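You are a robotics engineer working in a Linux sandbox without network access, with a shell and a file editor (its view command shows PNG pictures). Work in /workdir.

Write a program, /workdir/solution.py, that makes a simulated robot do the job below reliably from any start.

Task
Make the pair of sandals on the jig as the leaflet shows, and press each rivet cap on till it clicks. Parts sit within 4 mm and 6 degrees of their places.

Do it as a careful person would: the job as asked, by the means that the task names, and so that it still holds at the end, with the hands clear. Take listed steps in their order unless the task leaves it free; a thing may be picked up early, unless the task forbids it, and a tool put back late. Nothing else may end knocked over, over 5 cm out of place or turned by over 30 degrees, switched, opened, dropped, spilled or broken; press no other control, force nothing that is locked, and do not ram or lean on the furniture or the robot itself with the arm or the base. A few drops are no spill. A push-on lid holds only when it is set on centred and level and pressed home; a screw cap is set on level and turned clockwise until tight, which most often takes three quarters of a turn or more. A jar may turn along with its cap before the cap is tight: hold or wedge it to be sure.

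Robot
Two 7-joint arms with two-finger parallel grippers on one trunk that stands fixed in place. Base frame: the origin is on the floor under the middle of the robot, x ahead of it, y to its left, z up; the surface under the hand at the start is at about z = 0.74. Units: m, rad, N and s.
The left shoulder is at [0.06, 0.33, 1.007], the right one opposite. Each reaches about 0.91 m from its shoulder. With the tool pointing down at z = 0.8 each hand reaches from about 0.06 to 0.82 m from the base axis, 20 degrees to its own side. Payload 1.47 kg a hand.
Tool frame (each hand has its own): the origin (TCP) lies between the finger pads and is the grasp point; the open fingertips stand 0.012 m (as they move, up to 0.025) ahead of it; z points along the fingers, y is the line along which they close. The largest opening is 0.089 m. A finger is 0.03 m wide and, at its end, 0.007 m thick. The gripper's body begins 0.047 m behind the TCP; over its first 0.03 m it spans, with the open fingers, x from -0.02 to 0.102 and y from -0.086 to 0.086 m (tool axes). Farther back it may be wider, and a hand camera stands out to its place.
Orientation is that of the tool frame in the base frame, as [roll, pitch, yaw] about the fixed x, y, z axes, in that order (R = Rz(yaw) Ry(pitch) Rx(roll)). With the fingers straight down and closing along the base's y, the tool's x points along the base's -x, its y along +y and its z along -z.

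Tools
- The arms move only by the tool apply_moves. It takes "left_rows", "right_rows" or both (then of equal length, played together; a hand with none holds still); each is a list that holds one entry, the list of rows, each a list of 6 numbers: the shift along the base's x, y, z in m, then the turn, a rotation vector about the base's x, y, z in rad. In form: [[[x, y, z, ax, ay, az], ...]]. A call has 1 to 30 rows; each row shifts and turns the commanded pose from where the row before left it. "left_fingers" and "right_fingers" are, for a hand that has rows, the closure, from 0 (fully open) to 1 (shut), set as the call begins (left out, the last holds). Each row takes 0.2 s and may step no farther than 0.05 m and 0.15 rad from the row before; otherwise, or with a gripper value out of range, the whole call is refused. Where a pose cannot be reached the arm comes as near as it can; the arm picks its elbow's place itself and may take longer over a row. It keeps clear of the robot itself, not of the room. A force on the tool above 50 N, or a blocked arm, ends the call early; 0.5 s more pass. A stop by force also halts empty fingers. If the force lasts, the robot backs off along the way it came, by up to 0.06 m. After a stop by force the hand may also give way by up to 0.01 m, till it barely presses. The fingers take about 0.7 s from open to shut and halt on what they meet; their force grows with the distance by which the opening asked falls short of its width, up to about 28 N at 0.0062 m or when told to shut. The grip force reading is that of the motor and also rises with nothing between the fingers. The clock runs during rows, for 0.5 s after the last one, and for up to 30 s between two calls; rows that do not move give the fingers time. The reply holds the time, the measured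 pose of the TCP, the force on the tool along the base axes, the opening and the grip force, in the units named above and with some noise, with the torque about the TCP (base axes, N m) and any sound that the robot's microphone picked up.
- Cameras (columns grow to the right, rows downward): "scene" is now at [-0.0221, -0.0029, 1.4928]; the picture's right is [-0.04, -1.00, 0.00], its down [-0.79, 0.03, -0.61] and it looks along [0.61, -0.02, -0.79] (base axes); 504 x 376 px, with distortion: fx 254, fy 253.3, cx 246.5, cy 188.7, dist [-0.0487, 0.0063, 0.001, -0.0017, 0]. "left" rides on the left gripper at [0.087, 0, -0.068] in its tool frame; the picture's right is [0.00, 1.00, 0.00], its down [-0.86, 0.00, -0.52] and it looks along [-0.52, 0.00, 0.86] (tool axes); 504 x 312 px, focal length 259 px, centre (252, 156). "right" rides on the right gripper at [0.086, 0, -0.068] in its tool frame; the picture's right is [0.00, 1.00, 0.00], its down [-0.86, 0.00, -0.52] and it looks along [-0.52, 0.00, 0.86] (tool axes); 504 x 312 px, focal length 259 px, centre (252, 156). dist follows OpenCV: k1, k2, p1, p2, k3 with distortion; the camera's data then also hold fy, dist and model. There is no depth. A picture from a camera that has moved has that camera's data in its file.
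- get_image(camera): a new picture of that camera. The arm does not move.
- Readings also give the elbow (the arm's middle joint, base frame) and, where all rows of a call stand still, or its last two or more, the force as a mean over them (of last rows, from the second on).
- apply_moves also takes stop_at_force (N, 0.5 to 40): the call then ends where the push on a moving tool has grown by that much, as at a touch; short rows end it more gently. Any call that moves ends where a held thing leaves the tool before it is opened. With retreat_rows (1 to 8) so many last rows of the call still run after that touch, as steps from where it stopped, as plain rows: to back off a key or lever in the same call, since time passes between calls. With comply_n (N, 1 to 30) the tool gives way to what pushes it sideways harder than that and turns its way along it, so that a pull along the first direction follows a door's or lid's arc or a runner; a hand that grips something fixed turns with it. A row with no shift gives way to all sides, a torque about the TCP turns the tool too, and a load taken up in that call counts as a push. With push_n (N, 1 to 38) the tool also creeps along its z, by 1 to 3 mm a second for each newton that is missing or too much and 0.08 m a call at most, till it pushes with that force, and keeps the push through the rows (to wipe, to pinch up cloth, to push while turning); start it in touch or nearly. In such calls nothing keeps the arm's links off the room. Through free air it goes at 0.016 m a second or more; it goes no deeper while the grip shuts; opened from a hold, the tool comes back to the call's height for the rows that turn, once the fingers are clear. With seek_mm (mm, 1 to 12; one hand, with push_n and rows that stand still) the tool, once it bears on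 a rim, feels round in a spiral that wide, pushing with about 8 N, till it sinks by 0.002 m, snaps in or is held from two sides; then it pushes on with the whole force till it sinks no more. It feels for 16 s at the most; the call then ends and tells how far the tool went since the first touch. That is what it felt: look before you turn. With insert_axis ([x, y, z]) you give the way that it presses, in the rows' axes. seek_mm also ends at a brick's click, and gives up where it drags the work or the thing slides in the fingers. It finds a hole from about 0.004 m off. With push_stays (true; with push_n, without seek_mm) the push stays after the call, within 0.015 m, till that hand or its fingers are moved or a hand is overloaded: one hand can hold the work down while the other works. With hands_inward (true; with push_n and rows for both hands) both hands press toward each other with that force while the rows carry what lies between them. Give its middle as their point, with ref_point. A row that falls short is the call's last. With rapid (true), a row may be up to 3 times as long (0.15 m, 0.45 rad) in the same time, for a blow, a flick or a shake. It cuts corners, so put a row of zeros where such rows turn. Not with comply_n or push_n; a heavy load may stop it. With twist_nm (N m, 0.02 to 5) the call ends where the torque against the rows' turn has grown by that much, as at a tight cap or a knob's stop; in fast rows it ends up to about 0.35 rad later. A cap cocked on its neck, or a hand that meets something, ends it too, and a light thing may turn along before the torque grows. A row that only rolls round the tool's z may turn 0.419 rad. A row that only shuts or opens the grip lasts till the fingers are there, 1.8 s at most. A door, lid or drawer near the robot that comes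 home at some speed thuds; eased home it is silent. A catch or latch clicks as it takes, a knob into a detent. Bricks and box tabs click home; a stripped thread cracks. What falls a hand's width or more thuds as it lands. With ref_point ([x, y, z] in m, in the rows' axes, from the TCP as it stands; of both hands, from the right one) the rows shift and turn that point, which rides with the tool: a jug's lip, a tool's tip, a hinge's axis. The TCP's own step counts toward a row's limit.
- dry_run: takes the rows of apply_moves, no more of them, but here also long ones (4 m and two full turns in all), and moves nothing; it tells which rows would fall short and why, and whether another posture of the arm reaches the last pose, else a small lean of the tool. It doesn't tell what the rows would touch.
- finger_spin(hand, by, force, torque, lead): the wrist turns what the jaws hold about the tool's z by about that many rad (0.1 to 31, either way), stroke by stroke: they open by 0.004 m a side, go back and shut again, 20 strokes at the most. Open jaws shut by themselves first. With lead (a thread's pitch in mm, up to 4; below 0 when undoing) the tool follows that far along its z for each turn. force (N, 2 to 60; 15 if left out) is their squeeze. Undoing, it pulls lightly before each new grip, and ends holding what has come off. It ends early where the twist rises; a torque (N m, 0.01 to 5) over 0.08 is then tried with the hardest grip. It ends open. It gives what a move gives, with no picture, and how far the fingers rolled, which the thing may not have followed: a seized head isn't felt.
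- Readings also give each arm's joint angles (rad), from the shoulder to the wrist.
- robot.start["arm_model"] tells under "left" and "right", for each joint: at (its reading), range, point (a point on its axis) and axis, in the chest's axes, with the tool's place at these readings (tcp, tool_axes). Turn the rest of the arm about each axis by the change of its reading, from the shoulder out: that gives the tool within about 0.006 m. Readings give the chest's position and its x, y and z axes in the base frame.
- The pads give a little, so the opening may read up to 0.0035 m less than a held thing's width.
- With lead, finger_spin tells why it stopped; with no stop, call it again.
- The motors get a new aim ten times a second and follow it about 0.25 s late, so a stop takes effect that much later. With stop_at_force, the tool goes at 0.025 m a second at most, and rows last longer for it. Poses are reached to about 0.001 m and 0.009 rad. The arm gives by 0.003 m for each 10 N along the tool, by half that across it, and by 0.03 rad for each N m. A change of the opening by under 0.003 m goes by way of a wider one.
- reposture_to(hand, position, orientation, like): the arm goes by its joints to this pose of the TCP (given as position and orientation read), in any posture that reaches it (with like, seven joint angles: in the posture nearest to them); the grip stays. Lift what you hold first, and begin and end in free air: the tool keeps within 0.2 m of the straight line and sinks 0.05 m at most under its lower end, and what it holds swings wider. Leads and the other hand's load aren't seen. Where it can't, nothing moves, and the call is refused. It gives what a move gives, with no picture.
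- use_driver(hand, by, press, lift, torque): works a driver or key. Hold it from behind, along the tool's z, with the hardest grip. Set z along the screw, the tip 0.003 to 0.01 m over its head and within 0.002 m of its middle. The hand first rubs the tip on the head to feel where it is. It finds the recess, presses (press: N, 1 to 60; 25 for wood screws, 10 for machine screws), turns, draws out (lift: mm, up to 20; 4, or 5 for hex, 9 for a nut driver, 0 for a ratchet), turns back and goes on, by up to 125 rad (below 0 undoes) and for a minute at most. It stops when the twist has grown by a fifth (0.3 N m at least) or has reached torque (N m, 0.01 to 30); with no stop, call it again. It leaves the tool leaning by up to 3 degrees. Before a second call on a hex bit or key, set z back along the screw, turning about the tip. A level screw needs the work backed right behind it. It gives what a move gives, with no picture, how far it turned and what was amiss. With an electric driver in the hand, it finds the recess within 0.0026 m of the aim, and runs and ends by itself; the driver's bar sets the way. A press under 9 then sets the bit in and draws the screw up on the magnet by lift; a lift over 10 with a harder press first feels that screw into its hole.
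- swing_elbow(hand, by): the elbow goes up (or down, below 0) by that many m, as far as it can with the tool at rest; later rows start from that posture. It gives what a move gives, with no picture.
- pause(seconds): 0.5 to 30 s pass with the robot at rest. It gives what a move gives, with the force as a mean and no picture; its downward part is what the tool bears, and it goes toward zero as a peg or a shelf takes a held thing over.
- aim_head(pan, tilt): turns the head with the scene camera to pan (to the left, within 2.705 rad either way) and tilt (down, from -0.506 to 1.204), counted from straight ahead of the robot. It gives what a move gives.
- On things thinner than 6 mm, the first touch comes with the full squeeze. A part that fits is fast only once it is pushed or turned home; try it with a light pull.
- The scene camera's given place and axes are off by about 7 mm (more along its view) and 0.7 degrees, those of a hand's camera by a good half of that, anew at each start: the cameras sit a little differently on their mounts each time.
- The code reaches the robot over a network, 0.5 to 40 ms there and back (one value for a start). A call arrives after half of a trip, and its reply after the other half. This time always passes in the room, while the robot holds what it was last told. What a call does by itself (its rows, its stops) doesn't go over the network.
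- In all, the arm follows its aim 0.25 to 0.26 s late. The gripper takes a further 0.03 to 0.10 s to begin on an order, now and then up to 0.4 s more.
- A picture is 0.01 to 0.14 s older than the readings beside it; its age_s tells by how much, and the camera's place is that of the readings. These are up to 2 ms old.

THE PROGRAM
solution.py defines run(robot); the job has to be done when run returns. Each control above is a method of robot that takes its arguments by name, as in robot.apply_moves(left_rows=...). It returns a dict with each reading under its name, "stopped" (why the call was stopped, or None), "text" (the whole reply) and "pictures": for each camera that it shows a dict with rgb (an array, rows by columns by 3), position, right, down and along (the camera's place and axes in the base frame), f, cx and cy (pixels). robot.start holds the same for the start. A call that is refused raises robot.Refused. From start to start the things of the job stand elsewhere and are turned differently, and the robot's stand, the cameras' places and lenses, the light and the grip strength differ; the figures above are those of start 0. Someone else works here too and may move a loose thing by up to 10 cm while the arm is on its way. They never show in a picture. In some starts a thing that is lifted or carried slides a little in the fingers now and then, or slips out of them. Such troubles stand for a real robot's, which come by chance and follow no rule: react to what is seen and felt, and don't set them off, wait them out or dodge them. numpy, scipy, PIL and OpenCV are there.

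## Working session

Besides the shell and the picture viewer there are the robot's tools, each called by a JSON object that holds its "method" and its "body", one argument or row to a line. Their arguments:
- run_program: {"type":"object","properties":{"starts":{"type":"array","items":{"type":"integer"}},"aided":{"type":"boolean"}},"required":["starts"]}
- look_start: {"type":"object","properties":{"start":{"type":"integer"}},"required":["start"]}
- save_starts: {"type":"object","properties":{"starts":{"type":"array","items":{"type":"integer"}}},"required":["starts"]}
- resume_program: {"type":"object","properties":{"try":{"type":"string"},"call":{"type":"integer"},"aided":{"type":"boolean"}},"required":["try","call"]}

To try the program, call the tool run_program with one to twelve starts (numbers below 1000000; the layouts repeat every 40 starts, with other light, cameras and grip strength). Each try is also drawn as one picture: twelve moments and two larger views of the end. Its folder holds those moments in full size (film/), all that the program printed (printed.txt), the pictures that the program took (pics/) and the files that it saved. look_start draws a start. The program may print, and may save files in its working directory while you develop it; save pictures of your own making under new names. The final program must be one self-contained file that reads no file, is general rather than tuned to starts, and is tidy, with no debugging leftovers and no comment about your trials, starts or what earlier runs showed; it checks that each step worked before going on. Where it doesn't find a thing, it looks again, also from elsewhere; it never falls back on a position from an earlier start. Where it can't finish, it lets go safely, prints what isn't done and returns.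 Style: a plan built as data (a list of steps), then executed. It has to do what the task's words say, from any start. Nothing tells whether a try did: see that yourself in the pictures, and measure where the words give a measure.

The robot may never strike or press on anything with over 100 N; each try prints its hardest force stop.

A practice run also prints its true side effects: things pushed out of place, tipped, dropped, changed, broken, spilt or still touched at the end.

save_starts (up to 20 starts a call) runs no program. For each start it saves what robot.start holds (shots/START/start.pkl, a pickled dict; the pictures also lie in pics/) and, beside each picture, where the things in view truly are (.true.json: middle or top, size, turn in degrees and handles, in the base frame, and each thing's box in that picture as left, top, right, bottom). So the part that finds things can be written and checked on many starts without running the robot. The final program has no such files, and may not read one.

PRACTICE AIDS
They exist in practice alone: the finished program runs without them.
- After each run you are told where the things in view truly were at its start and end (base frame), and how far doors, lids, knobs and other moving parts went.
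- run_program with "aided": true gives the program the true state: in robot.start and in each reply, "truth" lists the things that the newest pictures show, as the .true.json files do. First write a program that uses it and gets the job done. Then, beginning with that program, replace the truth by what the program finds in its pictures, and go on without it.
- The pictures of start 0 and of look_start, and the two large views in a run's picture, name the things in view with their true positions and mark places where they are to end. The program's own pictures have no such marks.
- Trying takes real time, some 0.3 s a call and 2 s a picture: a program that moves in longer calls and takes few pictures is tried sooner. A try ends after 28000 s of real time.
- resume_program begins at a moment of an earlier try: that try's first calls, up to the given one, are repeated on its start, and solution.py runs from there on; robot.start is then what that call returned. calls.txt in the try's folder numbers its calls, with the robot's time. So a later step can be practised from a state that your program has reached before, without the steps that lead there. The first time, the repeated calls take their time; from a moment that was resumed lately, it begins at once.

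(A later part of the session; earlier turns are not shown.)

```bash
cd /workdir && cat src/kin.py src/see.py
```

```text
import cv2
import numpy as np
from scipy.spatial.transform import Rotation

UP = np.array([0.0, 0.0, 1.0])
DOWN = np.diag([-1.0, 1.0, -1.0])


def turn(vector):
    return cv2.Rodrigues(np.array(vector, float))[0]


def turn_of(matrix):
    return Rotation.from_matrix(matrix).as_rotvec()


def about_z(angle):
    return turn([0.0, 0.0, angle])


def attitude(yaw, lean=0.0):
    """Tool axes: fingers down, turned by yaw; lean > 0 brings the camera's side up."""
    return about_z(yaw) @ turn([0.0, lean, 0.0]) @ DOWN


def wrap(angle):
    return (angle + np.pi) % (2 * np.pi) - np.pi


def unit(vector):
    return vector / np.maximum(np.linalg.norm(vector, axis=-1, keepdims=True), 1e-12)


class Pose:
    """A rigid placement: axes R and origin p."""

    def __init__(self, p=(0.0, 0.0, 0.0), R=np.eye(3)):
        self.p, self.R = np.array(p, float), np.array(R, float)

    def __matmul__(self, other):
        return Pose(self.R @ other.p + self.p, self.R @ other.R)

    def __call__(self, points):
        return np.asarray(points) @ self.R.T + self.p

    def inv(self):
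        return Pose(-self.R.T @ self.p, self.R.T)

    def shifted(self, by):
        return Pose(self.p + by, self.R)

    def raised(self, by):
        return self.shifted(UP * by)

    def nudged(self, step):
        """Shifted by step[:3] and turned about its own origin by step[3:], in the outer axes."""
        return Pose(self.p + step[:3], turn(step[3:]) @ self.R)

    def step_to(self, other):
        return np.r_[other.p - self.p, turn_of(other.R @ self.R.T)]

    @property
    def yaw(self):
        return np.arctan2(self.R[1, 0], self.R[0, 0])

    @property
    def tilt(self):
        return np.arccos(np.clip(self.R[2, 2], -1, 1))


class Chain:
    """Kinematics of one arm, to choose postures that keep its links off the furniture."""

    SWIVELS = np.linspace(-1.6, 1.6, 17)
    HAND_BALLS = np.array([[0, 0, -0.09, 0.045], [0, 0, -0.15, 0.05], [0.085, 0, -0.07, 0.025],
                           [0, 0.055, -0.06, 0.03], [0, -0.055, -0.06, 0.03], [0, 0, -0.005, 0.02]])

    def __init__(self, model, chest):
        self.at = np.array(model["at"])
        self.low, self.high = np.array(model["range"]).T
        self.points = np.array(model["point"]) + chest
        self.axes = unit(np.array(model["axis"]))
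        self.tool = Pose(np.array(model["tcp"]) + chest, turn(turn_of(np.array(model["tool_axes"]).T)))
        self.cross = np.array([np.cross(np.eye(3), axis) for axis in self.axes])

    def forward(self, q):
        """Joint points, joint axes, tool origin and tool axes for each row of joint angles."""
        R, p = np.tile(np.eye(3), (len(q), 1, 1)), np.zeros((len(q), 3))
        points, axes = [], []
        for i, K in enumerate(self.cross):
            points.append(R @ self.points[i] + p)
            axes.append(R @ self.axes[i])
            a = (q[:, i] - self.at[i])[:, None, None]
            R = R @ (np.eye(3) + np.sin(a) * K + (1 - np.cos(a)) * K @ K)
            p = points[-1] - R @ self.points[i]
        return np.stack(points, 1), np.stack(axes, 1), R @ self.tool.p + p, R @ self.tool.R

    def balls(self, q):
        """Centres and radii of balls that cover the links and the hand."""
        points, _, p, R = self.forward(q)
        shoulder, elbow, wrist, head = points[:, 1], points[:, 3], points[:, 5], points[:, 6]
        links = [(shoulder + elbow) / 2, elbow, (2 * elbow + wrist) / 3, (elbow + 2 * wrist) / 3, wrist,
                 head - 0.08 * R[:, :, 2]]
        hand = np.einsum("nij,kj->nki", R, self.HAND_BALLS[:, :3]) + p[:, None]
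        radii = np.r_[0.09, 0.09, 0.08, 0.07, 0.07, 0.06, self.HAND_BALLS[:, 3]]
        return np.concatenate([np.stack(links, 1), hand], 1), radii

    def postures(self, pose):
        """Elbow-up joint angles that reach the pose, one for each swivel of the arm that does."""
        reach = pose.p - 0.25 * pose.R[:, 2] - self.points[0]
        q = np.tile([0.0, 0.3, 0.0, 1.6, 0.0, 1.2, 0.0], (len(self.SWIVELS), 1))
        q[:, 2] = self.SWIVELS
        q[:, 0] = np.arctan2(reach[1], reach[0]) * self.axes[0, 2] - 0.8 * self.SWIVELS
        _, axes, _, R = self.forward(q)
        q[:, 6] = np.arctan2(np.einsum("ni,ni->n", np.cross(R[:, :, 1], pose.R[:, 1]), axes[:, 6]),
                             R[:, :, 1] @ pose.R[:, 1])
        free = [0, 1, 3, 4, 5, 6]
        for _ in range(30):
            points, axes, p, R = self.forward(q)
            error = np.c_[pose.p - p, 0.3 * turn_of(pose.R @ R.transpose(0, 2, 1))]
            miss = np.linalg.norm(error, axis=1)
            if miss.max() < 2e-4:
                break
            J = np.concatenate([np.cross(axes, p[:, None] - points), 0.3 * axes], 2)[:, free]
            step = np.linalg.solve(J @ J.transpose(0, 2, 1) + 2e-5 * np.eye(6), J @ error[:, :, None])[:, :, 0]
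            q[:, free] += step * np.minimum(1, 0.4 / np.abs(step).max(1, keepdims=True))
            q[:, 3] = np.maximum(q[:, 3], 0.45)
        q[:, [4, 6]] = wrap(q[:, [4, 6]])
        return q[(miss < 5e-4) & (q > self.low + 0.06).all(1) & (q < self.high - 0.06).all(1)]

    def strain(self, q):
        """How far each posture is from an easy one."""
        spare = np.minimum(q - self.low, self.high - q)
        spare[:, 3] = np.minimum(spare[:, 3], q[:, 3] - 0.4)
        return 0.5 * q[:, 2] ** 2 + 0.1 * q[:, 4] ** 2 + 12 * (np.maximum(0, 0.45 - spare) ** 2).sum(1)
import cv2
from kin import *

# ---------------------------------------------------------------- pictures

LUMA = np.array([0.299, 0.587, 0.114], np.float32)
WOOD = np.array([160.0, 140.0, 105.0])
FINGER_HALF = 0.015
CAMERA = Pose([0.0865, 0.0, -0.0672], turn([0.0, -0.5437, 0.0]) @ about_z(np.pi / 2))  # in a hand's tool axes


def ramp(x, low, high):
    return np.clip((x - low) / (high - low), 0, 1)


def log_ratio(rgb, a, b):
    return np.log((rgb[..., a] + 6) / (rgb[..., b] + 6))


# How much a white-balanced colour looks like each material, from 0 to 1.
TINTS = {
    "blue": lambda c: ramp(log_ratio(c, 2, 0), -0.2, 0.2) * ramp(c[..., 2], 35, 70),
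    "black": lambda c: ramp(c[..., 0], 95, 55) * ramp(c[..., 2], 100, 65) * ramp(log_ratio(c, 0, 2), 0.55, 0.25),
    "leather": lambda c: ramp(log_ratio(c, 0, 1), 0.24, 0.44) * ramp(log_ratio(c, 1, 2), 0.95, 0.7),
    "red": lambda c: ramp(log_ratio(c, 0, 1) - log_ratio(c, 1, 2), 0.35, 0.6),
    "brass": lambda c: ramp(log_ratio(c, 1, 2), 0.45, 0.8) * ramp(log_ratio(c, 0, 1), 0.65, 0.45),
    "cream": lambda c: 2.2 * np.log(c[..., 2] + 10) - 1.2 * np.log(c[..., 0] + 10),
    "light": lambda c: np.log(c @ LUMA + 20),
}


def tip_depth(opening):
    """How far the fingertips stand ahead of the TCP; the fingers swing on links."""
    return np.sqrt(0.055 ** 2 - (opening / 2 - 0.0088) ** 2) - 0.030


def box_corners(x, y, z):
    return np.array([[a, b, c] for a in x for b in y for c in z])


class View:
    """A picture with its camera's geometry."""

    def __init__(self, picture):
        axes = np.stack([picture["right"], picture["down"], picture["along"]], 1)
        self.given = self.eye = Pose(picture["position"], turn(turn_of(axes)))
        self.raw = self.rgb = np.asarray(picture["rgb"], np.float32)
        self.given_focal = self.focal = np.array([picture["f"], picture.get("fy", picture["f"])])
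        self.centre = np.array([picture["cx"], picture["cy"]]) - 0.5
        self.radial = np.array(picture.get("dist", [0.0, 0.0]))[:2]
        self.clear, self.maps = np.ones(self.rgb.shape[:2], np.uint8), {}

    def correct(self, mount):
        """Apply a camera's mounting error: shift, turn and relative change of focal length."""
        self.eye = self.given @ Pose(mount[:3], turn(mount[3:6]))
        self.focal = self.given_focal * (1 + mount[6])
        return self

    def balance(self, gains):
        """Take out the camera's colour cast, and even out its exposure on whatever has the colour of wood."""
        rgb = self.raw * np.float32(gains)
        some = cv2.blur(rgb, (3, 3))[::3, ::3]
        wood = some[(np.abs(log_ratio(some, 0, 1) - 0.13) < 0.08) & (np.abs(log_ratio(some, 1, 2) - 0.29) < 0.1)]
        self.rgb = rgb * np.float32(WOOD[1] / np.percentile(wood[:, 1], 45) if len(wood) > 1000 else 1)
        return self

    def project(self, points):
        c = (np.asarray(points) - self.eye.p) @ self.eye.R
        xy = c[..., :2] / np.maximum(c[..., 2:], 0.01)
        r2 = np.minimum((xy ** 2).sum(-1, keepdims=True), 3.0)
        return xy * (1 + self.radial[0] * r2 + self.radial[1] * r2 ** 2) * self.focal + self.centre

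    def on_level(self, pixel, height):
        """The point at this height that a pixel of a hand camera shows."""
        ray = self.eye.R @ np.r_[(pixel - self.centre) / self.focal, 1.0]
        return self.eye.p + ray * (height - self.eye.p[2]) / min(ray[2], -0.05)

    def hide(self, points, margin=3):
        """Mark what lies behind this convex body as unseen."""
        hull = cv2.convexHull(np.round(self.project(points)).astype(np.int32))
        cv2.fillConvexPoly(self.clear, hull, 0)
        cv2.polylines(self.clear, [hull], True, 0, 2 * margin)

    def hide_shape(self, shape, pose, margin=3):
        self.clear[cv2.dilate(shape.silhouette(self, pose), np.ones((2 * margin + 1,) * 2)) > 0] = 0

    def hide_fingers(self, tool, opening, margin=3):
        tip, gap = tip_depth(opening), opening / 2
        for side in (-1, 1):
            for half, inner, outer, near, far in ((FINGER_HALF, 0, 0.007, 0, 0.02), (0.016, 0, 0.012, 0.017, 0.05),
                                                  (0.02, 0, 0.021, 0.042, 0.075)):
                self.hide(tool(box_corners((-half, half), (side * (gap + inner), side * (gap + outer)),
                                           (tip - near, tip - far))), margin)
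        return self

    def sample(self, image, pixels):
        pixels = np.asarray(pixels, np.float32)
        grid = pixels.reshape(-1, pixels.shape[-2], 2)
        values = cv2.remap(image, grid[..., 0], grid[..., 1], cv2.INTER_LINEAR)
        return values.reshape(pixels.shape[:-1] + image.shape[2:])

    def shows(self, pixels):
        return self.sample(self.clear, pixels) > 0


# ---------------------------------------------------------------- edge models

class Shape:
    """A rigid part as points on its edges, each with the normals of the two faces that meet there."""

    def __init__(self):
        self.points, self.tangents, self.first, self.second = (np.zeros((0, 3)) for _ in range(4))
        self.tints, self.drawn = np.zeros(0, "U8"), np.zeros(0, bool)
        self.faces, self.corners = [], np.zeros((0, 3))

    def add(self, points, tangents, first, second, tint, drawn=False):
        """Edges show where they are the part's outline; drawn ones wherever their first face shows."""
        for name, rows in (("points", points), ("tangents", tangents), ("first", first), ("second", second)):
            setattr(self, name, np.r_[getattr(self, name), np.broadcast_to(rows, np.shape(points))])
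        self.tints = np.r_[self.tints, [tint] * len(points)]
        self.drawn = np.r_[self.drawn, [drawn] * len(points)]

    def add_rim(self, outline, height, facing, tint, drawn=False, step=0.003, frame=Pose(), closed=True):
        """The edge of a flat face that lies to the left of its outline and looks up (1) or down (-1)."""
        flat, along = resample(outline, step, closed)
        points, along = np.c_[flat, np.full(len(flat), height)], np.c_[along, np.zeros(len(flat))]
        self.add(frame(points), along @ frame.R.T, facing * frame.R[:, 2], np.cross(along, UP) @ frame.R.T, tint, drawn)

    def add_wall(self, outline, low, high, tint, count=3, frame=Pose(), closed=True):
        """The upright side of a prism: it shows an edge wherever it turns away from the camera."""
        ring = np.c_[outline, np.zeros(len(outline))]
        normals = np.cross(unit(np.roll(ring, -1, 0) - ring), UP) @ frame.R.T
        inner = slice(None) if closed else slice(1, -1)
        for share in (np.arange(count) + 0.5) / count:
            self.add(frame(ring + UP * (low + share * (high - low)))[inner], frame.R[:, 2], normals[inner],
                     np.roll(normals, 1, 0)[inner], tint)

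    def add_solid(self, outline, low, high, frame=Pose()):
        """A prism that hides what lies behind it."""
        bottom, top = (frame(np.c_[outline, np.full(len(outline), z)]) for z in (low, high))
        self.corners = np.r_[self.corners, bottom, top]
        self.faces += [bottom[None], top[None], np.stack([bottom, top, np.roll(top, -1, 0), np.roll(bottom, -1, 0)], 1)]

    @property
    def middle(self):
        return (self.corners.min(0) + self.corners.max(0)) / 2

    def silhouette(self, view, pose):
        mask = np.zeros(view.clear.shape, np.uint8)
        for faces in self.faces:
            for face in np.round(view.project(pose(faces)) * 16).astype(np.int32):
                cv2.fillPoly(mask, [face], 1, shift=4)
        return mask


def resample(outline, step, closed=True):
    """Evenly spaced points on a line, with its direction at each."""
    line = np.r_[outline, outline[:1]] if closed else np.asarray(outline)
    run = np.r_[0, np.cumsum(np.linalg.norm(np.diff(line, axis=0), axis=1))]
    count = max(int(round(run[-1] / step)), 2)
    marks = (np.arange(count) + 0.5) * run[-1] / count
    before, points, after = (np.stack([np.interp(marks + d, run, axis) for axis in line.T], 1)
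                             for d in (-0.3 * step, 0, 0.3 * step))
    return points, unit(after - before)


def circle(centre, radius, count=24):
    angles = np.arange(count) * 2 * np.pi / count
    return np.asarray(centre) + radius * np.c_[np.cos(angles), np.sin(angles)]


def visible_edges(view, shape, pose):
    """Indices, pixels and outward picture directions of the edge points that this view should show."""
    sight = unit(pose.inv()(view.eye.p) - shape.points)
    first, second = (sight * shape.first).sum(1), (sight * shape.second).sum(1)
    thin_wall = (second > 0) & (second < 0.25) & (shape.tints == "blue")
    index = np.flatnonzero(np.where(shape.drawn, (first > 0.1) & ~thin_wall, first * second < 0))
    if not len(index):
        return index, np.zeros((0, 2)), np.zeros((0, 2))
    points, drawn = shape.points[index], shape.drawn[index]
    outward = shape.second[index] + shape.first[index] * ~drawn[:, None]
    pixels = view.project(pose(points))
    normals = unit(view.project(pose(points + 1e-4 * shape.tangents[index])) - pixels)[:, ::-1] * [1, -1]
    normals *= np.sign(((view.project(pose(points + 1e-4 * outward)) - pixels) * normals).sum(1))[:, None]
    keep = view.shows(pixels + 2 * normals) & view.shows(pixels - 2 * normals)
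    if shape.faces:
        keep &= drawn | (view.sample(shape.silhouette(view, pose), pixels + 2.2 * normals) == 0)
    return index[keep], pixels[keep], normals[keep]


def match_edges(view, shape, pose, reach):
    """Search across each expected edge for the real one: indices, pixels found, directions and weights."""
    index, pixels, normals = visible_edges(view, shape, pose)
    if not len(index):
        return index, pixels, normals, np.zeros(0)
    offsets = np.arange(-reach - 2.5, reach + 2.6, 0.25)
    lines = pixels[:, None] + offsets[:, None] * normals[:, None]
    aside = normals[:, None, ::-1] * [0.7, -0.7]
    colours = (view.sample(view.rgb, lines + aside) + view.sample(view.rgb, lines - aside)) / 2
    likeness = np.zeros(colours.shape[:2], np.float32)
    for tint in set(shape.tints[index]):
        rows = shape.tints[index] == tint
        likeness[rows] = TINTS[tint](colours[rows])
    seen = view.shows(lines)
    drop = np.minimum(likeness[:, 4:-16] - likeness[:, 16:-4], 0.8) * (seen[:, 4:-16] & seen[:, 16:-4])
    drop += 0.25 * np.minimum(likeness[:, 8:-12] - likeness[:, 12:-8], 0.8) * (drop > 0)
    best = (drop * (1 - 0.45 * (offsets[10:-10] / reach) ** 2)).argmax(1)
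    rows = np.arange(len(index))
    around = colours[rows[:, None], best[:, None] + np.arange(21)]
    change = around[:, 4] - around[:, 16]
    grey = change @ LUMA
    axis = grey[:, None] * LUMA + 0.03 * (change - grey[:, None])
    level = np.einsum("nsc,nc->ns", around, axis)
    slope = level[:, :-4] - level[:, 4:]
    peak = slope[:, 4:-4].argmax(1) + 4
    crest = np.maximum(slope - 0.5 * slope[rows, peak][:, None], 0) * (np.abs(np.arange(17) - peak[:, None]) <= 4)
    shift = offsets[best + 2] + 0.25 * (crest @ np.arange(17)) / (crest.sum(1) + 1e-9)
    weights = ramp(drop[rows, best], 0.12, 0.45) * (crest.sum(1) > 0)
    return index, pixels + shift[:, None] * normals, normals, weights


def solve(misses, weights, values, prior, scale, steps=3):
    """Robust least squares: misses(values) in pixels; prior(values) in standard deviations."""
    probes = np.eye(len(values)) * 1e-5
    for _ in range(steps):
        r, s = misses(values), prior(values)
        J = np.stack([misses(values + d) - r for d in probes], 1) / 1e-5
        S = np.stack([prior(values + d) - s for d in probes], 1) / 1e-5
        w = weights / (1 + (r / scale) ** 2) ** 2 / max(scale, 1.0) ** 2
        values = values - np.linalg.solve(J.T @ (w[:, None] * J) + S.T @ S, J.T @ (w * r) + S.T @ s)
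    return values


def fit_pose(views, shape, guess, spread, reaches=(8, 5, 3, 2, 2), carriers=None):
    """Move a shape onto its edges in the views. Gives the pose and the share of its edges that were found.

    spread is how far the guess may be off, along and about its outer axes. With carriers (one pose for
    each view) the guess and the result are counted in the carrier's frame.
    """
    carriers = carriers or [Pose()] * len(views)
    step = np.zeros(6)

    def misses(values):
        pose = guess.nudged(values)
        return np.concatenate([((view.project((carrier @ pose)(shape.points[index])) - found) * normals).sum(1)
                               for view, carrier, (index, found, normals, _) in zip(views, carriers, matches)])

    for reach in reaches:
        matches = [match_edges(view, shape, carrier @ guess.nudged(step), reach)
                   for view, carrier in zip(views, carriers)]
        weights = np.concatenate([match[3] for match in matches])
        if weights.sum() < 8:
            return guess, 0.0
        step = solve(misses, weights, step, lambda values: values / spread, max(0.5 * reach, 0.9))
    return guess.nudged(step), float(np.mean(weights * ramp(np.abs(misses(step)), 1.6, 0.8)))
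```

```bash
cd /workdir && cat src/parts.py src/find.py
```

```text
from see import *

# ---------------------------------------------------------------- the parts
# Sandal axes: x from heel to toe, y to the left, z up from the underside. Outlines are the left foot's, in 0.1 mm.

OUTLINE = np.reshape([
    -997, 48, -997, -44, -986, -88, -976, -117, -962, -145, -945, -171, -922, -193, -858, -234, -799, -251,
    -572, -252, -498, -242, -470, -244, -457, -249, -435, -267, -420, -290, -414, -319, -411, -393, -408, -409,
    -394, -437, -372, -460, -345, -476, -313, -482, -282, -478, -254, -465, -231, -444, -215, -418, -208, -389,
    -206, -361, -208, -286, -205, -256, -201, -240, -185, -213, -173, -203, -147, -190, -118, -186, -89, -186,
    -17, -200, 136, -260, 283, -334, 306, -353, 323, -382, 331, -452, 342, -480, 361, -505, 388, -521, 402, -527,
    434, -531, 465, -525, 492, -510, 514, -487, 528, -459, 536, -415, 542, -402, 557, -377, 568, -369, 609, -352,
    696, -328, 766, -300, 833, -266, 910, -218, 958, -181, 968, -169, 997, -114, 997, 67, 993, 83, 967, 121,
    945, 142, 847, 212, 783, 251, 676, 304, 592, 337, 565, 351, 545, 373, 534, 401, 530, 446, 515, 488, 494, 509,
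    470, 525, 427, 534, 398, 529, 370, 516, 359, 507, 340, 483, 334, 470, 319, 413, 311, 399, 301, 386, 273, 370,
    245, 361, 156, 346, 98, 332, -31, 292, -101, 282, -102, 315, -112, 326, -127, 328, -137, 341, -151, 347,
    -188, 335, -205, 355, -214, 417, -229, 442, -250, 462, -261, 471, -290, 480, -320, 481, -349, 475, -363, 468,
    -387, 449, -403, 422, -412, 393, -415, 333, -425, 306, -443, 283, -469, 268, -484, 264, -620, 262, -650, 265,
    -710, 263, -799, 254, -842, 240, -870, 227, -908, 203, -942, 172, -960, 148, -975, 121], (-1, 2)) * 1e-4
LINER = np.reshape([
    -957, 32, -959, -28, -957, -43, -940, -101, -918, -140, -898, -162, -886, -172, -834, -202, -790, -213,
    -655, -215, -565, -213, -506, -203, -389, -175, -330, -166, -181, -149, -92, -147, -5, -162, 149, -223,
    296, -297, 311, -299, 626, -299, 671, -296, 741, -270, 835, -222, 909, -172, 932, -152, 941, -140, 955, -114,
    957, -99, 956, 65, 940, 89, 910, 121, 811, 188, 665, 265, 581, 298, 567, 301, 132, 297, 45, 273, -12, 254,
    -85, 238, -129, 230, -249, 220, -323, 218, -413, 219, -533, 226, -608, 227, -713, 223, -743, 218, -787, 214,
    -845, 197, -894, 164, -916, 143, -931, 117, -948, 76], (-1, 2)) * 1e-4
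SIDES = {"left": 1, "right": -1}
POSTS = np.array([[0.043, 0.043], [0.043, -0.043], [-0.031, 0.038], [-0.031, -0.038]])
POST_RADIUS, POST_TOP, HOLE_RADIUS = 0.0023, 0.030, 0.0033
SOLE_HEIGHT, BED_HEIGHT, EAR_HEIGHT, EAR_RADIUS = 0.0118, 0.010, 0.0024, 0.009
CAP_RADIUS, CAP_WALL, CAP_HEIGHT, CAP_BORE = 0.0064, 0.0077, 0.009, 0.0026
STRAPS = {  # half span, height and width of the arch; place along the sandal; half distance of the holes
    "red": (0.0315, 0.0286, 0.026, 0.043, 0.043),
    "brown": (0.0267, 0.0466, 0.020, -0.031, 0.038),
}
JIG_HALF, JIG_HEIGHT, POCKET_Y, POCKET_DEPTH, POCKET_PLAY = (0.118, 0.128), 0.020, 0.062, 0.003, 0.001
BOARD_X, BOARD_SIDE, BOARD_HEIGHT = (-0.2, 0.13), 0.4, 0.009  # like the table's edges, counted from the jig
TABLE_FRONT, TABLE_SIDE = -0.242, 0.495


def for_side(outline, side):
    return outline if side == "left" else (outline * [1, -1])[::-1]


def jig_shape():
    shape = Shape()
    shape.add_rim(np.array([[1, 1], [-1, 1], [-1, -1], [1, -1]]) * JIG_HALF, 0, 1, "blue", True, 0.005)
    for side in SIDES:
        shape.add_rim(pocket_outline(side)[::-1], 0, 1, "blue", True)
    return shape


def pocket_outline(side):
    points, along = resample(for_side(OUTLINE, side), 0.001)
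    return points + POCKET_PLAY * along[:, ::-1] * [1, -1] + [0, SIDES[side] * POCKET_Y]


def add_posts(shape, low):
    for post in POSTS:
        shape.add_wall(circle(post, POST_RADIUS, 36), low, POST_TOP - 0.002, "brass", 4)
        shape.add_rim(circle(post, 0.0014), POST_TOP - 0.0005, 1, "brass", step=0.0012)
        shape.add_solid(circle(post, POST_RADIUS - 0.0004, 8), SOLE_HEIGHT, POST_TOP - 0.001)


def sole_shape(side, sunk=0.0):
    shape, outline = Shape(), for_side(OUTLINE, side)
    shape.add_rim(outline, SOLE_HEIGHT - 0.0003, 1, "black")
    shape.add_rim(outline, sunk + 0.0004, -1, "black")
    shape.add_solid(outline, sunk + 0.0004, SOLE_HEIGHT - 0.0003)
    add_posts(shape, SOLE_HEIGHT + 0.004)
    return shape


def footbed_shape(side, holes=True):
    shape = Shape()
    shape.add_rim(for_side(LINER, side), BED_HEIGHT + 0.0002, 1, "cream", True, 0.0025)
    for post in POSTS if holes else ():
        shape.add_rim(circle(post, HOLE_RADIUS + 0.0001)[::-1], BED_HEIGHT - 0.0002, 1, "light", True, 0.0013)
    shape.add_solid(for_side(OUTLINE, side), 0, BED_HEIGHT)
    return shape


def strap_shape(colour, holes=True):
    span, height, width, _, hole = STRAPS[colour]
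    shape, band = Shape(), Pose(R=[[0, 0, 1], [1, 0, 0], [0, 1, 0]])
    arc = np.c_[np.cos(np.linspace(0, np.pi, 25)), np.sin(np.linspace(0, np.pi, 25))]
    outer, inner = (np.r_[[[a, 0]], arc * [a, b - 0.0035] + [0, 0.0035], [[-a, 0]]]
                    for a, b in ((span, height), (span - 0.0027, height - 0.0027)))
    for line in (outer, inner[::-1]):
        shape.add_wall(line, -width / 2, width / 2, "leather", 5, band, False)
        for facing in (-1, 1):
            shape.add_rim(line, facing * width / 2, facing, "leather", step=0.0025, frame=band, closed=False)
    shape.add_solid(np.r_[outer, inner[::-1]], -width / 2, width / 2, band)
    ear = np.r_[[[EAR_RADIUS, span]], arc[::2] * EAR_RADIUS + [0, hole], [[-EAR_RADIUS, span]]]
    eye = circle([0, hole], HOLE_RADIUS, 16)[::-1]
    for end in (Pose(), Pose(R=about_z(np.pi))):
        for facing, z in ((-1, 0), (1, EAR_HEIGHT)):
            shape.add_rim(ear, z, facing, "leather", step=0.0018, frame=end, closed=False)
            if holes:
                shape.add_rim(eye, z, facing, "leather", step=0.0013, frame=end)
        shape.add_solid(np.r_[ear, ear[:1], eye, eye[:1]], 0, EAR_HEIGHT, end)
    return shape


def cap_shape():
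    """Counted from the middle of its wall, with z toward the closed end."""
    shape, ring = Shape(), circle([0, 0], CAP_RADIUS, 32)
    for facing in (-1, 1):
        shape.add_rim(ring, facing * CAP_WALL / 2, facing, "brass", step=0.001)
    shape.add_wall(ring, -CAP_WALL / 2, CAP_WALL / 2, "brass", 6)
    shape.add_solid(ring[::2], -CAP_WALL / 2, CAP_WALL / 2)
    return shape


JIG = jig_shape()
SHAPES = {"cap": cap_shape(),
          **{f"{side} sole": sole_shape(side) for side in SIDES},
          **{f"{side} footbed": footbed_shape(side) for side in SIDES},
          **{f"{colour} strap": strap_shape(colour) for colour in STRAPS}}


def floor_under(jig, point):
    """The height of the jig, the board or the table at a place."""
    x, y, _ = jig.inv()(point)
    if abs(x) < JIG_HALF[0] and abs(y) < JIG_HALF[1]:
        return jig.p[2]
    on_board = BOARD_X[0] < x < BOARD_X[1] and abs(y) < BOARD_SIDE
    return jig.p[2] - JIG_HEIGHT - (0 if on_board else BOARD_HEIGHT)


def on_table(jig, point):
    x, y, _ = jig.inv()(point)
    return TABLE_FRONT - 0.03 < x < 0.26 and abs(y) < TABLE_SIDE + 0.03
from parts import *
from scipy import fft
from scipy.spatial import cKDTree

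# ---------------------------------------------------------------- finding things


class TopView:
    """Pictures laid out on a level plane, for finding flat outlines."""

    def __init__(self, views, corner, size, height, cell=0.003):
        self.corner, self.cell, self.height = np.array(corner[:2]), cell, height
        x, y = np.meshgrid(*(low + np.arange(0, length, cell) for low, length in zip(self.corner, size)))
        grid = np.stack([x, y, np.full_like(x, height)], -1)
        self.layers = []
        for view in views:
            pixels = view.project(grid)
            self.layers.append((view.sample(cv2.GaussianBlur(view.rgb, (0, 0), 0.6), pixels), view.shows(pixels)))

    def usual_colour(self):
        return np.median(np.concatenate([rgb[shown] for rgb, shown in self.layers]), 0)

    def slopes(self, tint):
        """The direction in which a tint grows, as a complex number of length 1 where it does so clearly."""
        total, count = 0.0, 0.0
        for rgb, shown in self.layers:
            level = cv2.GaussianBlur(np.float32(TINTS[tint](rgb)), (0, 0), 1.0)
            down, right = np.gradient(level)
            shown = cv2.erode(np.uint8(shown), np.ones((5, 5)))
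            total = total + shown * (right + 1j * down) / np.maximum(np.hypot(right, down), 0.04)
            count = count + shown
        return np.complex64(total / np.maximum(count, 1))

    def search(self, shape, tint, yaws, count=3):
        """The best places of a shape's upper outline, as poses."""
        rows = (shape.tints == tint) & (shape.first[:, 2] > 0.9)
        points, inward = shape.points[rows], -shape.second[rows]
        slopes = self.slopes(tint)
        size = [fft.next_fast_len(length + int(0.11 / self.cell)) for length in slopes.shape]
        spectrum, found = fft.fft2(slopes, size), []
        for yaw in yaws:
            R = about_z(yaw)
            column, row = np.round((points @ R.T)[:, :2] / self.cell).astype(int).T
            stencil = np.zeros(size, np.complex64)
            np.add.at(stencil, (row, column), (inward @ R.T)[:, :2] @ [1, 1j])
            scores = fft.ifft2(spectrum * fft.fft2(stencil).conj()).real[:len(slopes), :slopes.shape[1]]
            place = np.unravel_index(scores.argmax(), scores.shape)
            origin = np.r_[self.corner + self.cell * np.array(place[::-1]), self.height - points[0, 2]]
            found.append((scores[place] / len(points), Pose(origin, R)))
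        best = []
        for score, pose in sorted(found, key=lambda item: -item[0]):
            if score > 0.25 and len(best) < count and all(
                    np.linalg.norm(pose.p - other.p) > 0.02 or abs(wrap(pose.yaw - other.yaw)) > 0.4 for other in best):
                best.append(pose)
        return best


def find_jig(view, height):
    """The jig in a picture of the head camera, or None."""
    view.balance(WOOD / TopView([view], (0.35, -0.4), (0.35, 0.8), height).usual_colour())
    top = TopView([view], (0.15, -0.5), (0.8, 1.0), height)
    fits = [fit_pose([view], JIG, guess, np.r_[0.01, 0.01, 0.001, 0.002, 0.002, 0.05], (3, 2))
            for guess in top.search(JIG, "blue", np.radians(np.arange(-30, 31, 3)))]
    return max((fit for fit in fits if fit[1] > 0.45), key=lambda fit: fit[1], default=(None,))[0]


def white_balance(views, jig):
    """The gains that give the board round the jig the colour of wood."""
    x, y = np.meshgrid(np.arange(-0.19, 0.12, 0.005), np.arange(-0.2, 0.2, 0.005))
    points = jig(np.stack([x, y, np.full_like(x, -JIG_HEIGHT)], -1)[(x < -0.15) | (np.abs(y) > 0.16)])
    colours = np.concatenate([view.sample(view.raw, pixels)[view.shows(pixels)]
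                              for view in views for pixels in [view.project(points)]])
    gains = WOOD / np.median(colours / (colours[:, 1:2] + 1), 0)
    return gains / gains[1]


def calibrate(views, jig, height_doubt):
    """How a hand's camera sits on its mount and where the jig is, from several views of the jig."""
    shape, values = JIG, np.zeros(14)
    spread = np.r_[[0.005] * 3, [0.01] * 3, 0.004, 0.02, 0.02, height_doubt, 0.0005, 0.0005, 0.05, 0.0005]

    def misses(values):
        pose = jig.nudged(values[7:13])
        return np.concatenate([
            ((view.correct(values[:7]).project(pose(shape.points[index] + values[13] * shape.second[index])) - found)
             * normals).sum(1) for view, (index, found, normals, _) in zip(views, matches)])

    guesses = [fit_pose([view], shape, jig, np.r_[[0.02] * 3, 0.01, 0.01, 0.05], (24, 14, 8, 4))[0] for view in views]
    for reach in (6, 4, 2, 2):
        matches = [match_edges(view, shape, guess, min(reach, 3)) for view, guess in zip(views, guesses)]
        weights = np.concatenate([match[3] for match in matches])
        values = solve(misses, weights, values, lambda values: values / spread, 8.0 if reach > 4 else 0.4 * reach, 4)
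        guesses = [jig.nudged(values[7:13])] * len(views)
        share = np.sum(weights * ramp(np.abs(misses(values)), 1.6, 0.8)) / max(len(weights), 200)
    return values[:7], guesses[0], share


class Thing:
    """A part as it was seen; score tells how well the pictures bear that out, from 0 to 1."""

    def __init__(self, kind, pose, score=1.0):
        self.kind, self.pose, self.score = kind, pose, score
        self.shape, self.sort = SHAPES[kind], kind.split()[-1]

    @property
    def middle(self):
        return self.pose(self.shape.middle)

    @property
    def cloud(self):
        return self.pose(np.r_[self.shape.corners, self.shape.points[::2]])

    def same_as(self, other):
        reach = {"cap": 0.011, "strap": 0.04}.get(self.sort, 0.06)
        alike = self.kind == other.kind or (self.sort == other.sort and self.sort != "strap")
        return alike and np.linalg.norm(self.middle - other.middle) < reach


def distinct(things):
    kept = []
    for thing in sorted(things, key=lambda thing: -thing.score):
        if not any(thing.same_as(other) for other in kept):
            kept.append(thing)
    return kept


def disc(size):
    return cv2.getStructuringElement(cv2.MORPH_ELLIPSE, (size, size))


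def colour_map(view, kind):
    """How much each pixel looks like a cap or a strap of a kind; a strap's stitches are closed over."""
    if not view.maps:
        rgb = cv2.GaussianBlur(view.rgb, (0, 0), 0.8)
        brass, leather, red = (np.float32(TINTS[tint](rgb)) for tint in ("brass", "leather", "red"))
        red = cv2.dilate(cv2.blur(red * leather, (5, 5)), disc(9)) > 0.6
        view.maps = {"cap": cv2.morphologyEx(cv2.morphologyEx(brass, cv2.MORPH_CLOSE, disc(3)), cv2.MORPH_OPEN, disc(3)),
                     "red strap": cv2.morphologyEx(leather * red, cv2.MORPH_CLOSE, disc(7)),
                     "brown strap": cv2.morphologyEx(leather * ~red, cv2.MORPH_CLOSE, disc(7))}
    return view.maps[kind] * view.clear


def patches(view, kind, jig, around, reach):
    """The whole patches of a kind's colour and size near a place: each as its pixels and a point."""
    lift, least, most = (CAP_HEIGHT / 2, 5e-5, 3.5e-4) if kind == "cap" else (0.015, 3e-4, 5e-3)
    _, labels, stats, middles = cv2.connectedComponentsWithStats(np.uint8(colour_map(view, kind) > 0.45))
    cut = set(np.r_[labels[0], labels[:, 0], labels[:, -1]]) | {0}
    for label in set(np.flatnonzero(stats[:, cv2.CC_STAT_AREA] > 15)) - cut:
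        point = view.on_level(middles[label], jig.p[2] - JIG_HEIGHT + lift)
        point = view.on_level(middles[label], floor_under(jig, point) + lift)
        area = stats[label, cv2.CC_STAT_AREA] * (view.eye.inv()(point)[2] / view.focal[0]) ** 2
        if on_table(jig, point) and least < area < most and np.abs(point - around)[:2].max() < reach:
            yield np.argwhere(labels == label)[:, ::-1], point


def overlap(view, kind, pose):
    """The pixels of a part's silhouette that have its colour, and those that should or should not have it."""
    inside = SHAPES[kind].silhouette(view, pose)
    if not inside.any():
        return np.zeros(2)
    left, top, width, height = cv2.boundingRect(inside)
    box = np.s_[max(top - 5, 0):top + height + 5, max(left - 5, 0):left + width + 5]
    inside, likeness = inside[box], colour_map(view, kind)[box]
    around = cv2.dilate(inside, np.ones((9, 9))) - inside
    return np.array([(likeness * inside).sum(), (inside * view.clear[box]).sum() + (likeness * around).sum()])


def fitted(kind, views, guess, reaches=(7, 4, 3, 2, 2)):
    """Fit a part to the views from a guess. One view alone leaves its height close to the guess."""
    shape, sort = SHAPES[kind], kind.split()[-1]
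    depth = 0.004 if len(views) > 1 else 0.0003 if sort == "cap" else 0.002
    tilt = {"cap": 0.02, "strap": 0.15}.get(sort, 0.05)
    pose, score = fit_pose(views, shape, guess, np.r_[0.005, 0.005, depth, tilt, tilt, 0.2], reaches)
    if sort in ("cap", "strap"):
        agreed, total = sum(overlap(view, kind, pose) for view in views)
        score = np.sqrt(score * agreed / (total + 10))
    shown = np.any([view.shows(view.project(pose(shape.points))) for view in views], 0).mean()
    return Thing(kind, pose, float(score * ramp(shown, 0.2, 0.75)))


def agreement(thing, view):
    """How well one view shows a part where it is thought to be, from 0 to 1."""
    index, found, normals, weights = match_edges(view, thing.shape, thing.pose, 2)
    misses = ((view.project(thing.pose(thing.shape.points[index])) - found) * normals).sum(1)
    return float(np.sum(weights * ramp(np.abs(misses), 2.2, 1.2)) / max(len(index), 10))


def flat_guesses(kind, views, jig, around, reach):
    """For each place where the outline fits, the heights at which the part may lie there."""
    top = TopView(views, around - reach - 0.1, [2 * reach + 0.2] * 2, jig.p[2] - JIG_HEIGHT + 0.01, 0.0035)
    for pose in top.search(SHAPES[kind], "black" if "sole" in kind else "cream", np.radians(np.arange(0, 360, 4))):
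        sight = pose.p - views[-1].eye.p
        rise = round(float(floor_under(jig, pose.p) - jig.p[2] + JIG_HEIGHT), 4)
        rises = [rise] + [rise + SOLE_HEIGHT] * (rise > 0 and "footbed" in kind) + [0.0] * (rise < 0)
        if on_table(jig, pose.p):
            yield [pose.shifted(sight * rise / sight[2]) for rise in rises]


def strap_guesses(kind, views, jig, around, reach):
    """For each patch of leather, the ways of standing or lying that match its outline best."""
    view = views[-1]
    standing = [about_z(yaw) for yaw in np.radians(np.arange(0, 180, 10))]
    axes = [R @ turn([0, angle, 0]) for angle in (0, np.pi / 2, -np.pi / 2, np.pi) for R in standing]
    for pixels, point in patches(view, kind, jig, around, reach):
        shape, trials = SHAPES[kind], []
        skin, patch, some = shape.points[::3], cKDTree(pixels), pixels[::len(pixels) // 80 + 1]
        for R in axes:
            pose = Pose(point - R @ shape.middle, R)
            pose = pose.raised(floor_under(jig, point) - pose(skin)[:, 2].min())
            drawn, shift = view.project(pose(skin)), np.zeros(2)
            tree = cKDTree(drawn)
            for _ in range(4):
                shown = np.r_[True, view.shows(drawn + shift)[1:]]
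                off, nearest = patch.query(drawn[shown] + shift)
                bare, closest = tree.query(some - shift)
                shift += np.mean(pixels[nearest] - drawn[shown] - shift, 0) + np.mean(some - shift - drawn[closest], 0)
            start, end = (view.on_level(drawn.mean(0) + by, point[2]) for by in (0, shift))
            trials.append((np.mean(off ** 1.5) + np.mean(bare ** 1.5), pose.shifted(end - start)))
        ways = [sorted(trials[first:first + len(standing)], key=lambda trial: trial[0])
                for first in range(0, len(axes), len(standing))]
        yield [way[0][1] for way in ways] + [min(ways, key=lambda way: way[0][0])[1][1]]


def cap_guesses(kind, views, jig, around, reach):
    """For each brass patch, a standing cap and the best lying ones, at the height on which the views agree."""
    view = views[-1]
    for pixels, point in patches(view, kind, jig, around, reach):
        line = np.array([view.on_level(pixels.mean(0), z) for z in jig.p[2] + np.arange(-0.028, 0.04, 0.001)])
        agreement = views[0].sample(cv2.blur(colour_map(views[0], kind), (19, 19)), views[0].project(line))
        point = line[(agreement - 3 * np.abs(line[:, 2] - point[2])).argmax()] if len(views) > 1 else point
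        lying = [Pose(point, about_z(yaw) @ turn([0, np.pi / 2, 0])) for yaw in np.radians(np.arange(0, 180, 20))]
        lying.sort(key=lambda pose: -np.divide(*sum(overlap(each, kind, pose) + [0, 1] for each in views)))
        yield [Pose(point)] + lying[:2]


def best_fit(kind, views, guesses):
    """The best fit from any of the guesses. A middling one may be caught on wrong edges, so it is shaken."""
    best = max((fitted(kind, views, pose) for pose in guesses), key=lambda thing: thing.score)
    if kind != "cap" and 0.4 < best.score < (0.75 if best.sort == "strap" else 0.85):
        sight = unit(best.middle - views[-1].eye.p)
        shakes = np.r_[np.c_[np.zeros((2, 3)), 0.12 * np.eye(3)[:2]], [np.r_[0.007 * sight, 0, 0, 0]]]
        shaken = [fitted(kind, views, best.pose.nudged(shake), (4, 3, 2, 2)) for shake in np.r_[shakes, -shakes]]
        best = max([best] + shaken, key=lambda thing: thing.score)
    return best


def find(kind, views, jig, around, reach):
    """The parts of a kind that the views show near a place, the surest first."""
    sort = kind.split()[-1]
    guesses = {"cap": cap_guesses, "strap": strap_guesses}.get(sort, flat_guesses)
    things = [best_fit(kind, views, group) for group in guesses(kind, views, jig, around, reach)]
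    return distinct(thing for thing in things if thing.score > {"cap": 0.3, "strap": 0.42}.get(sort, 0.55))
```

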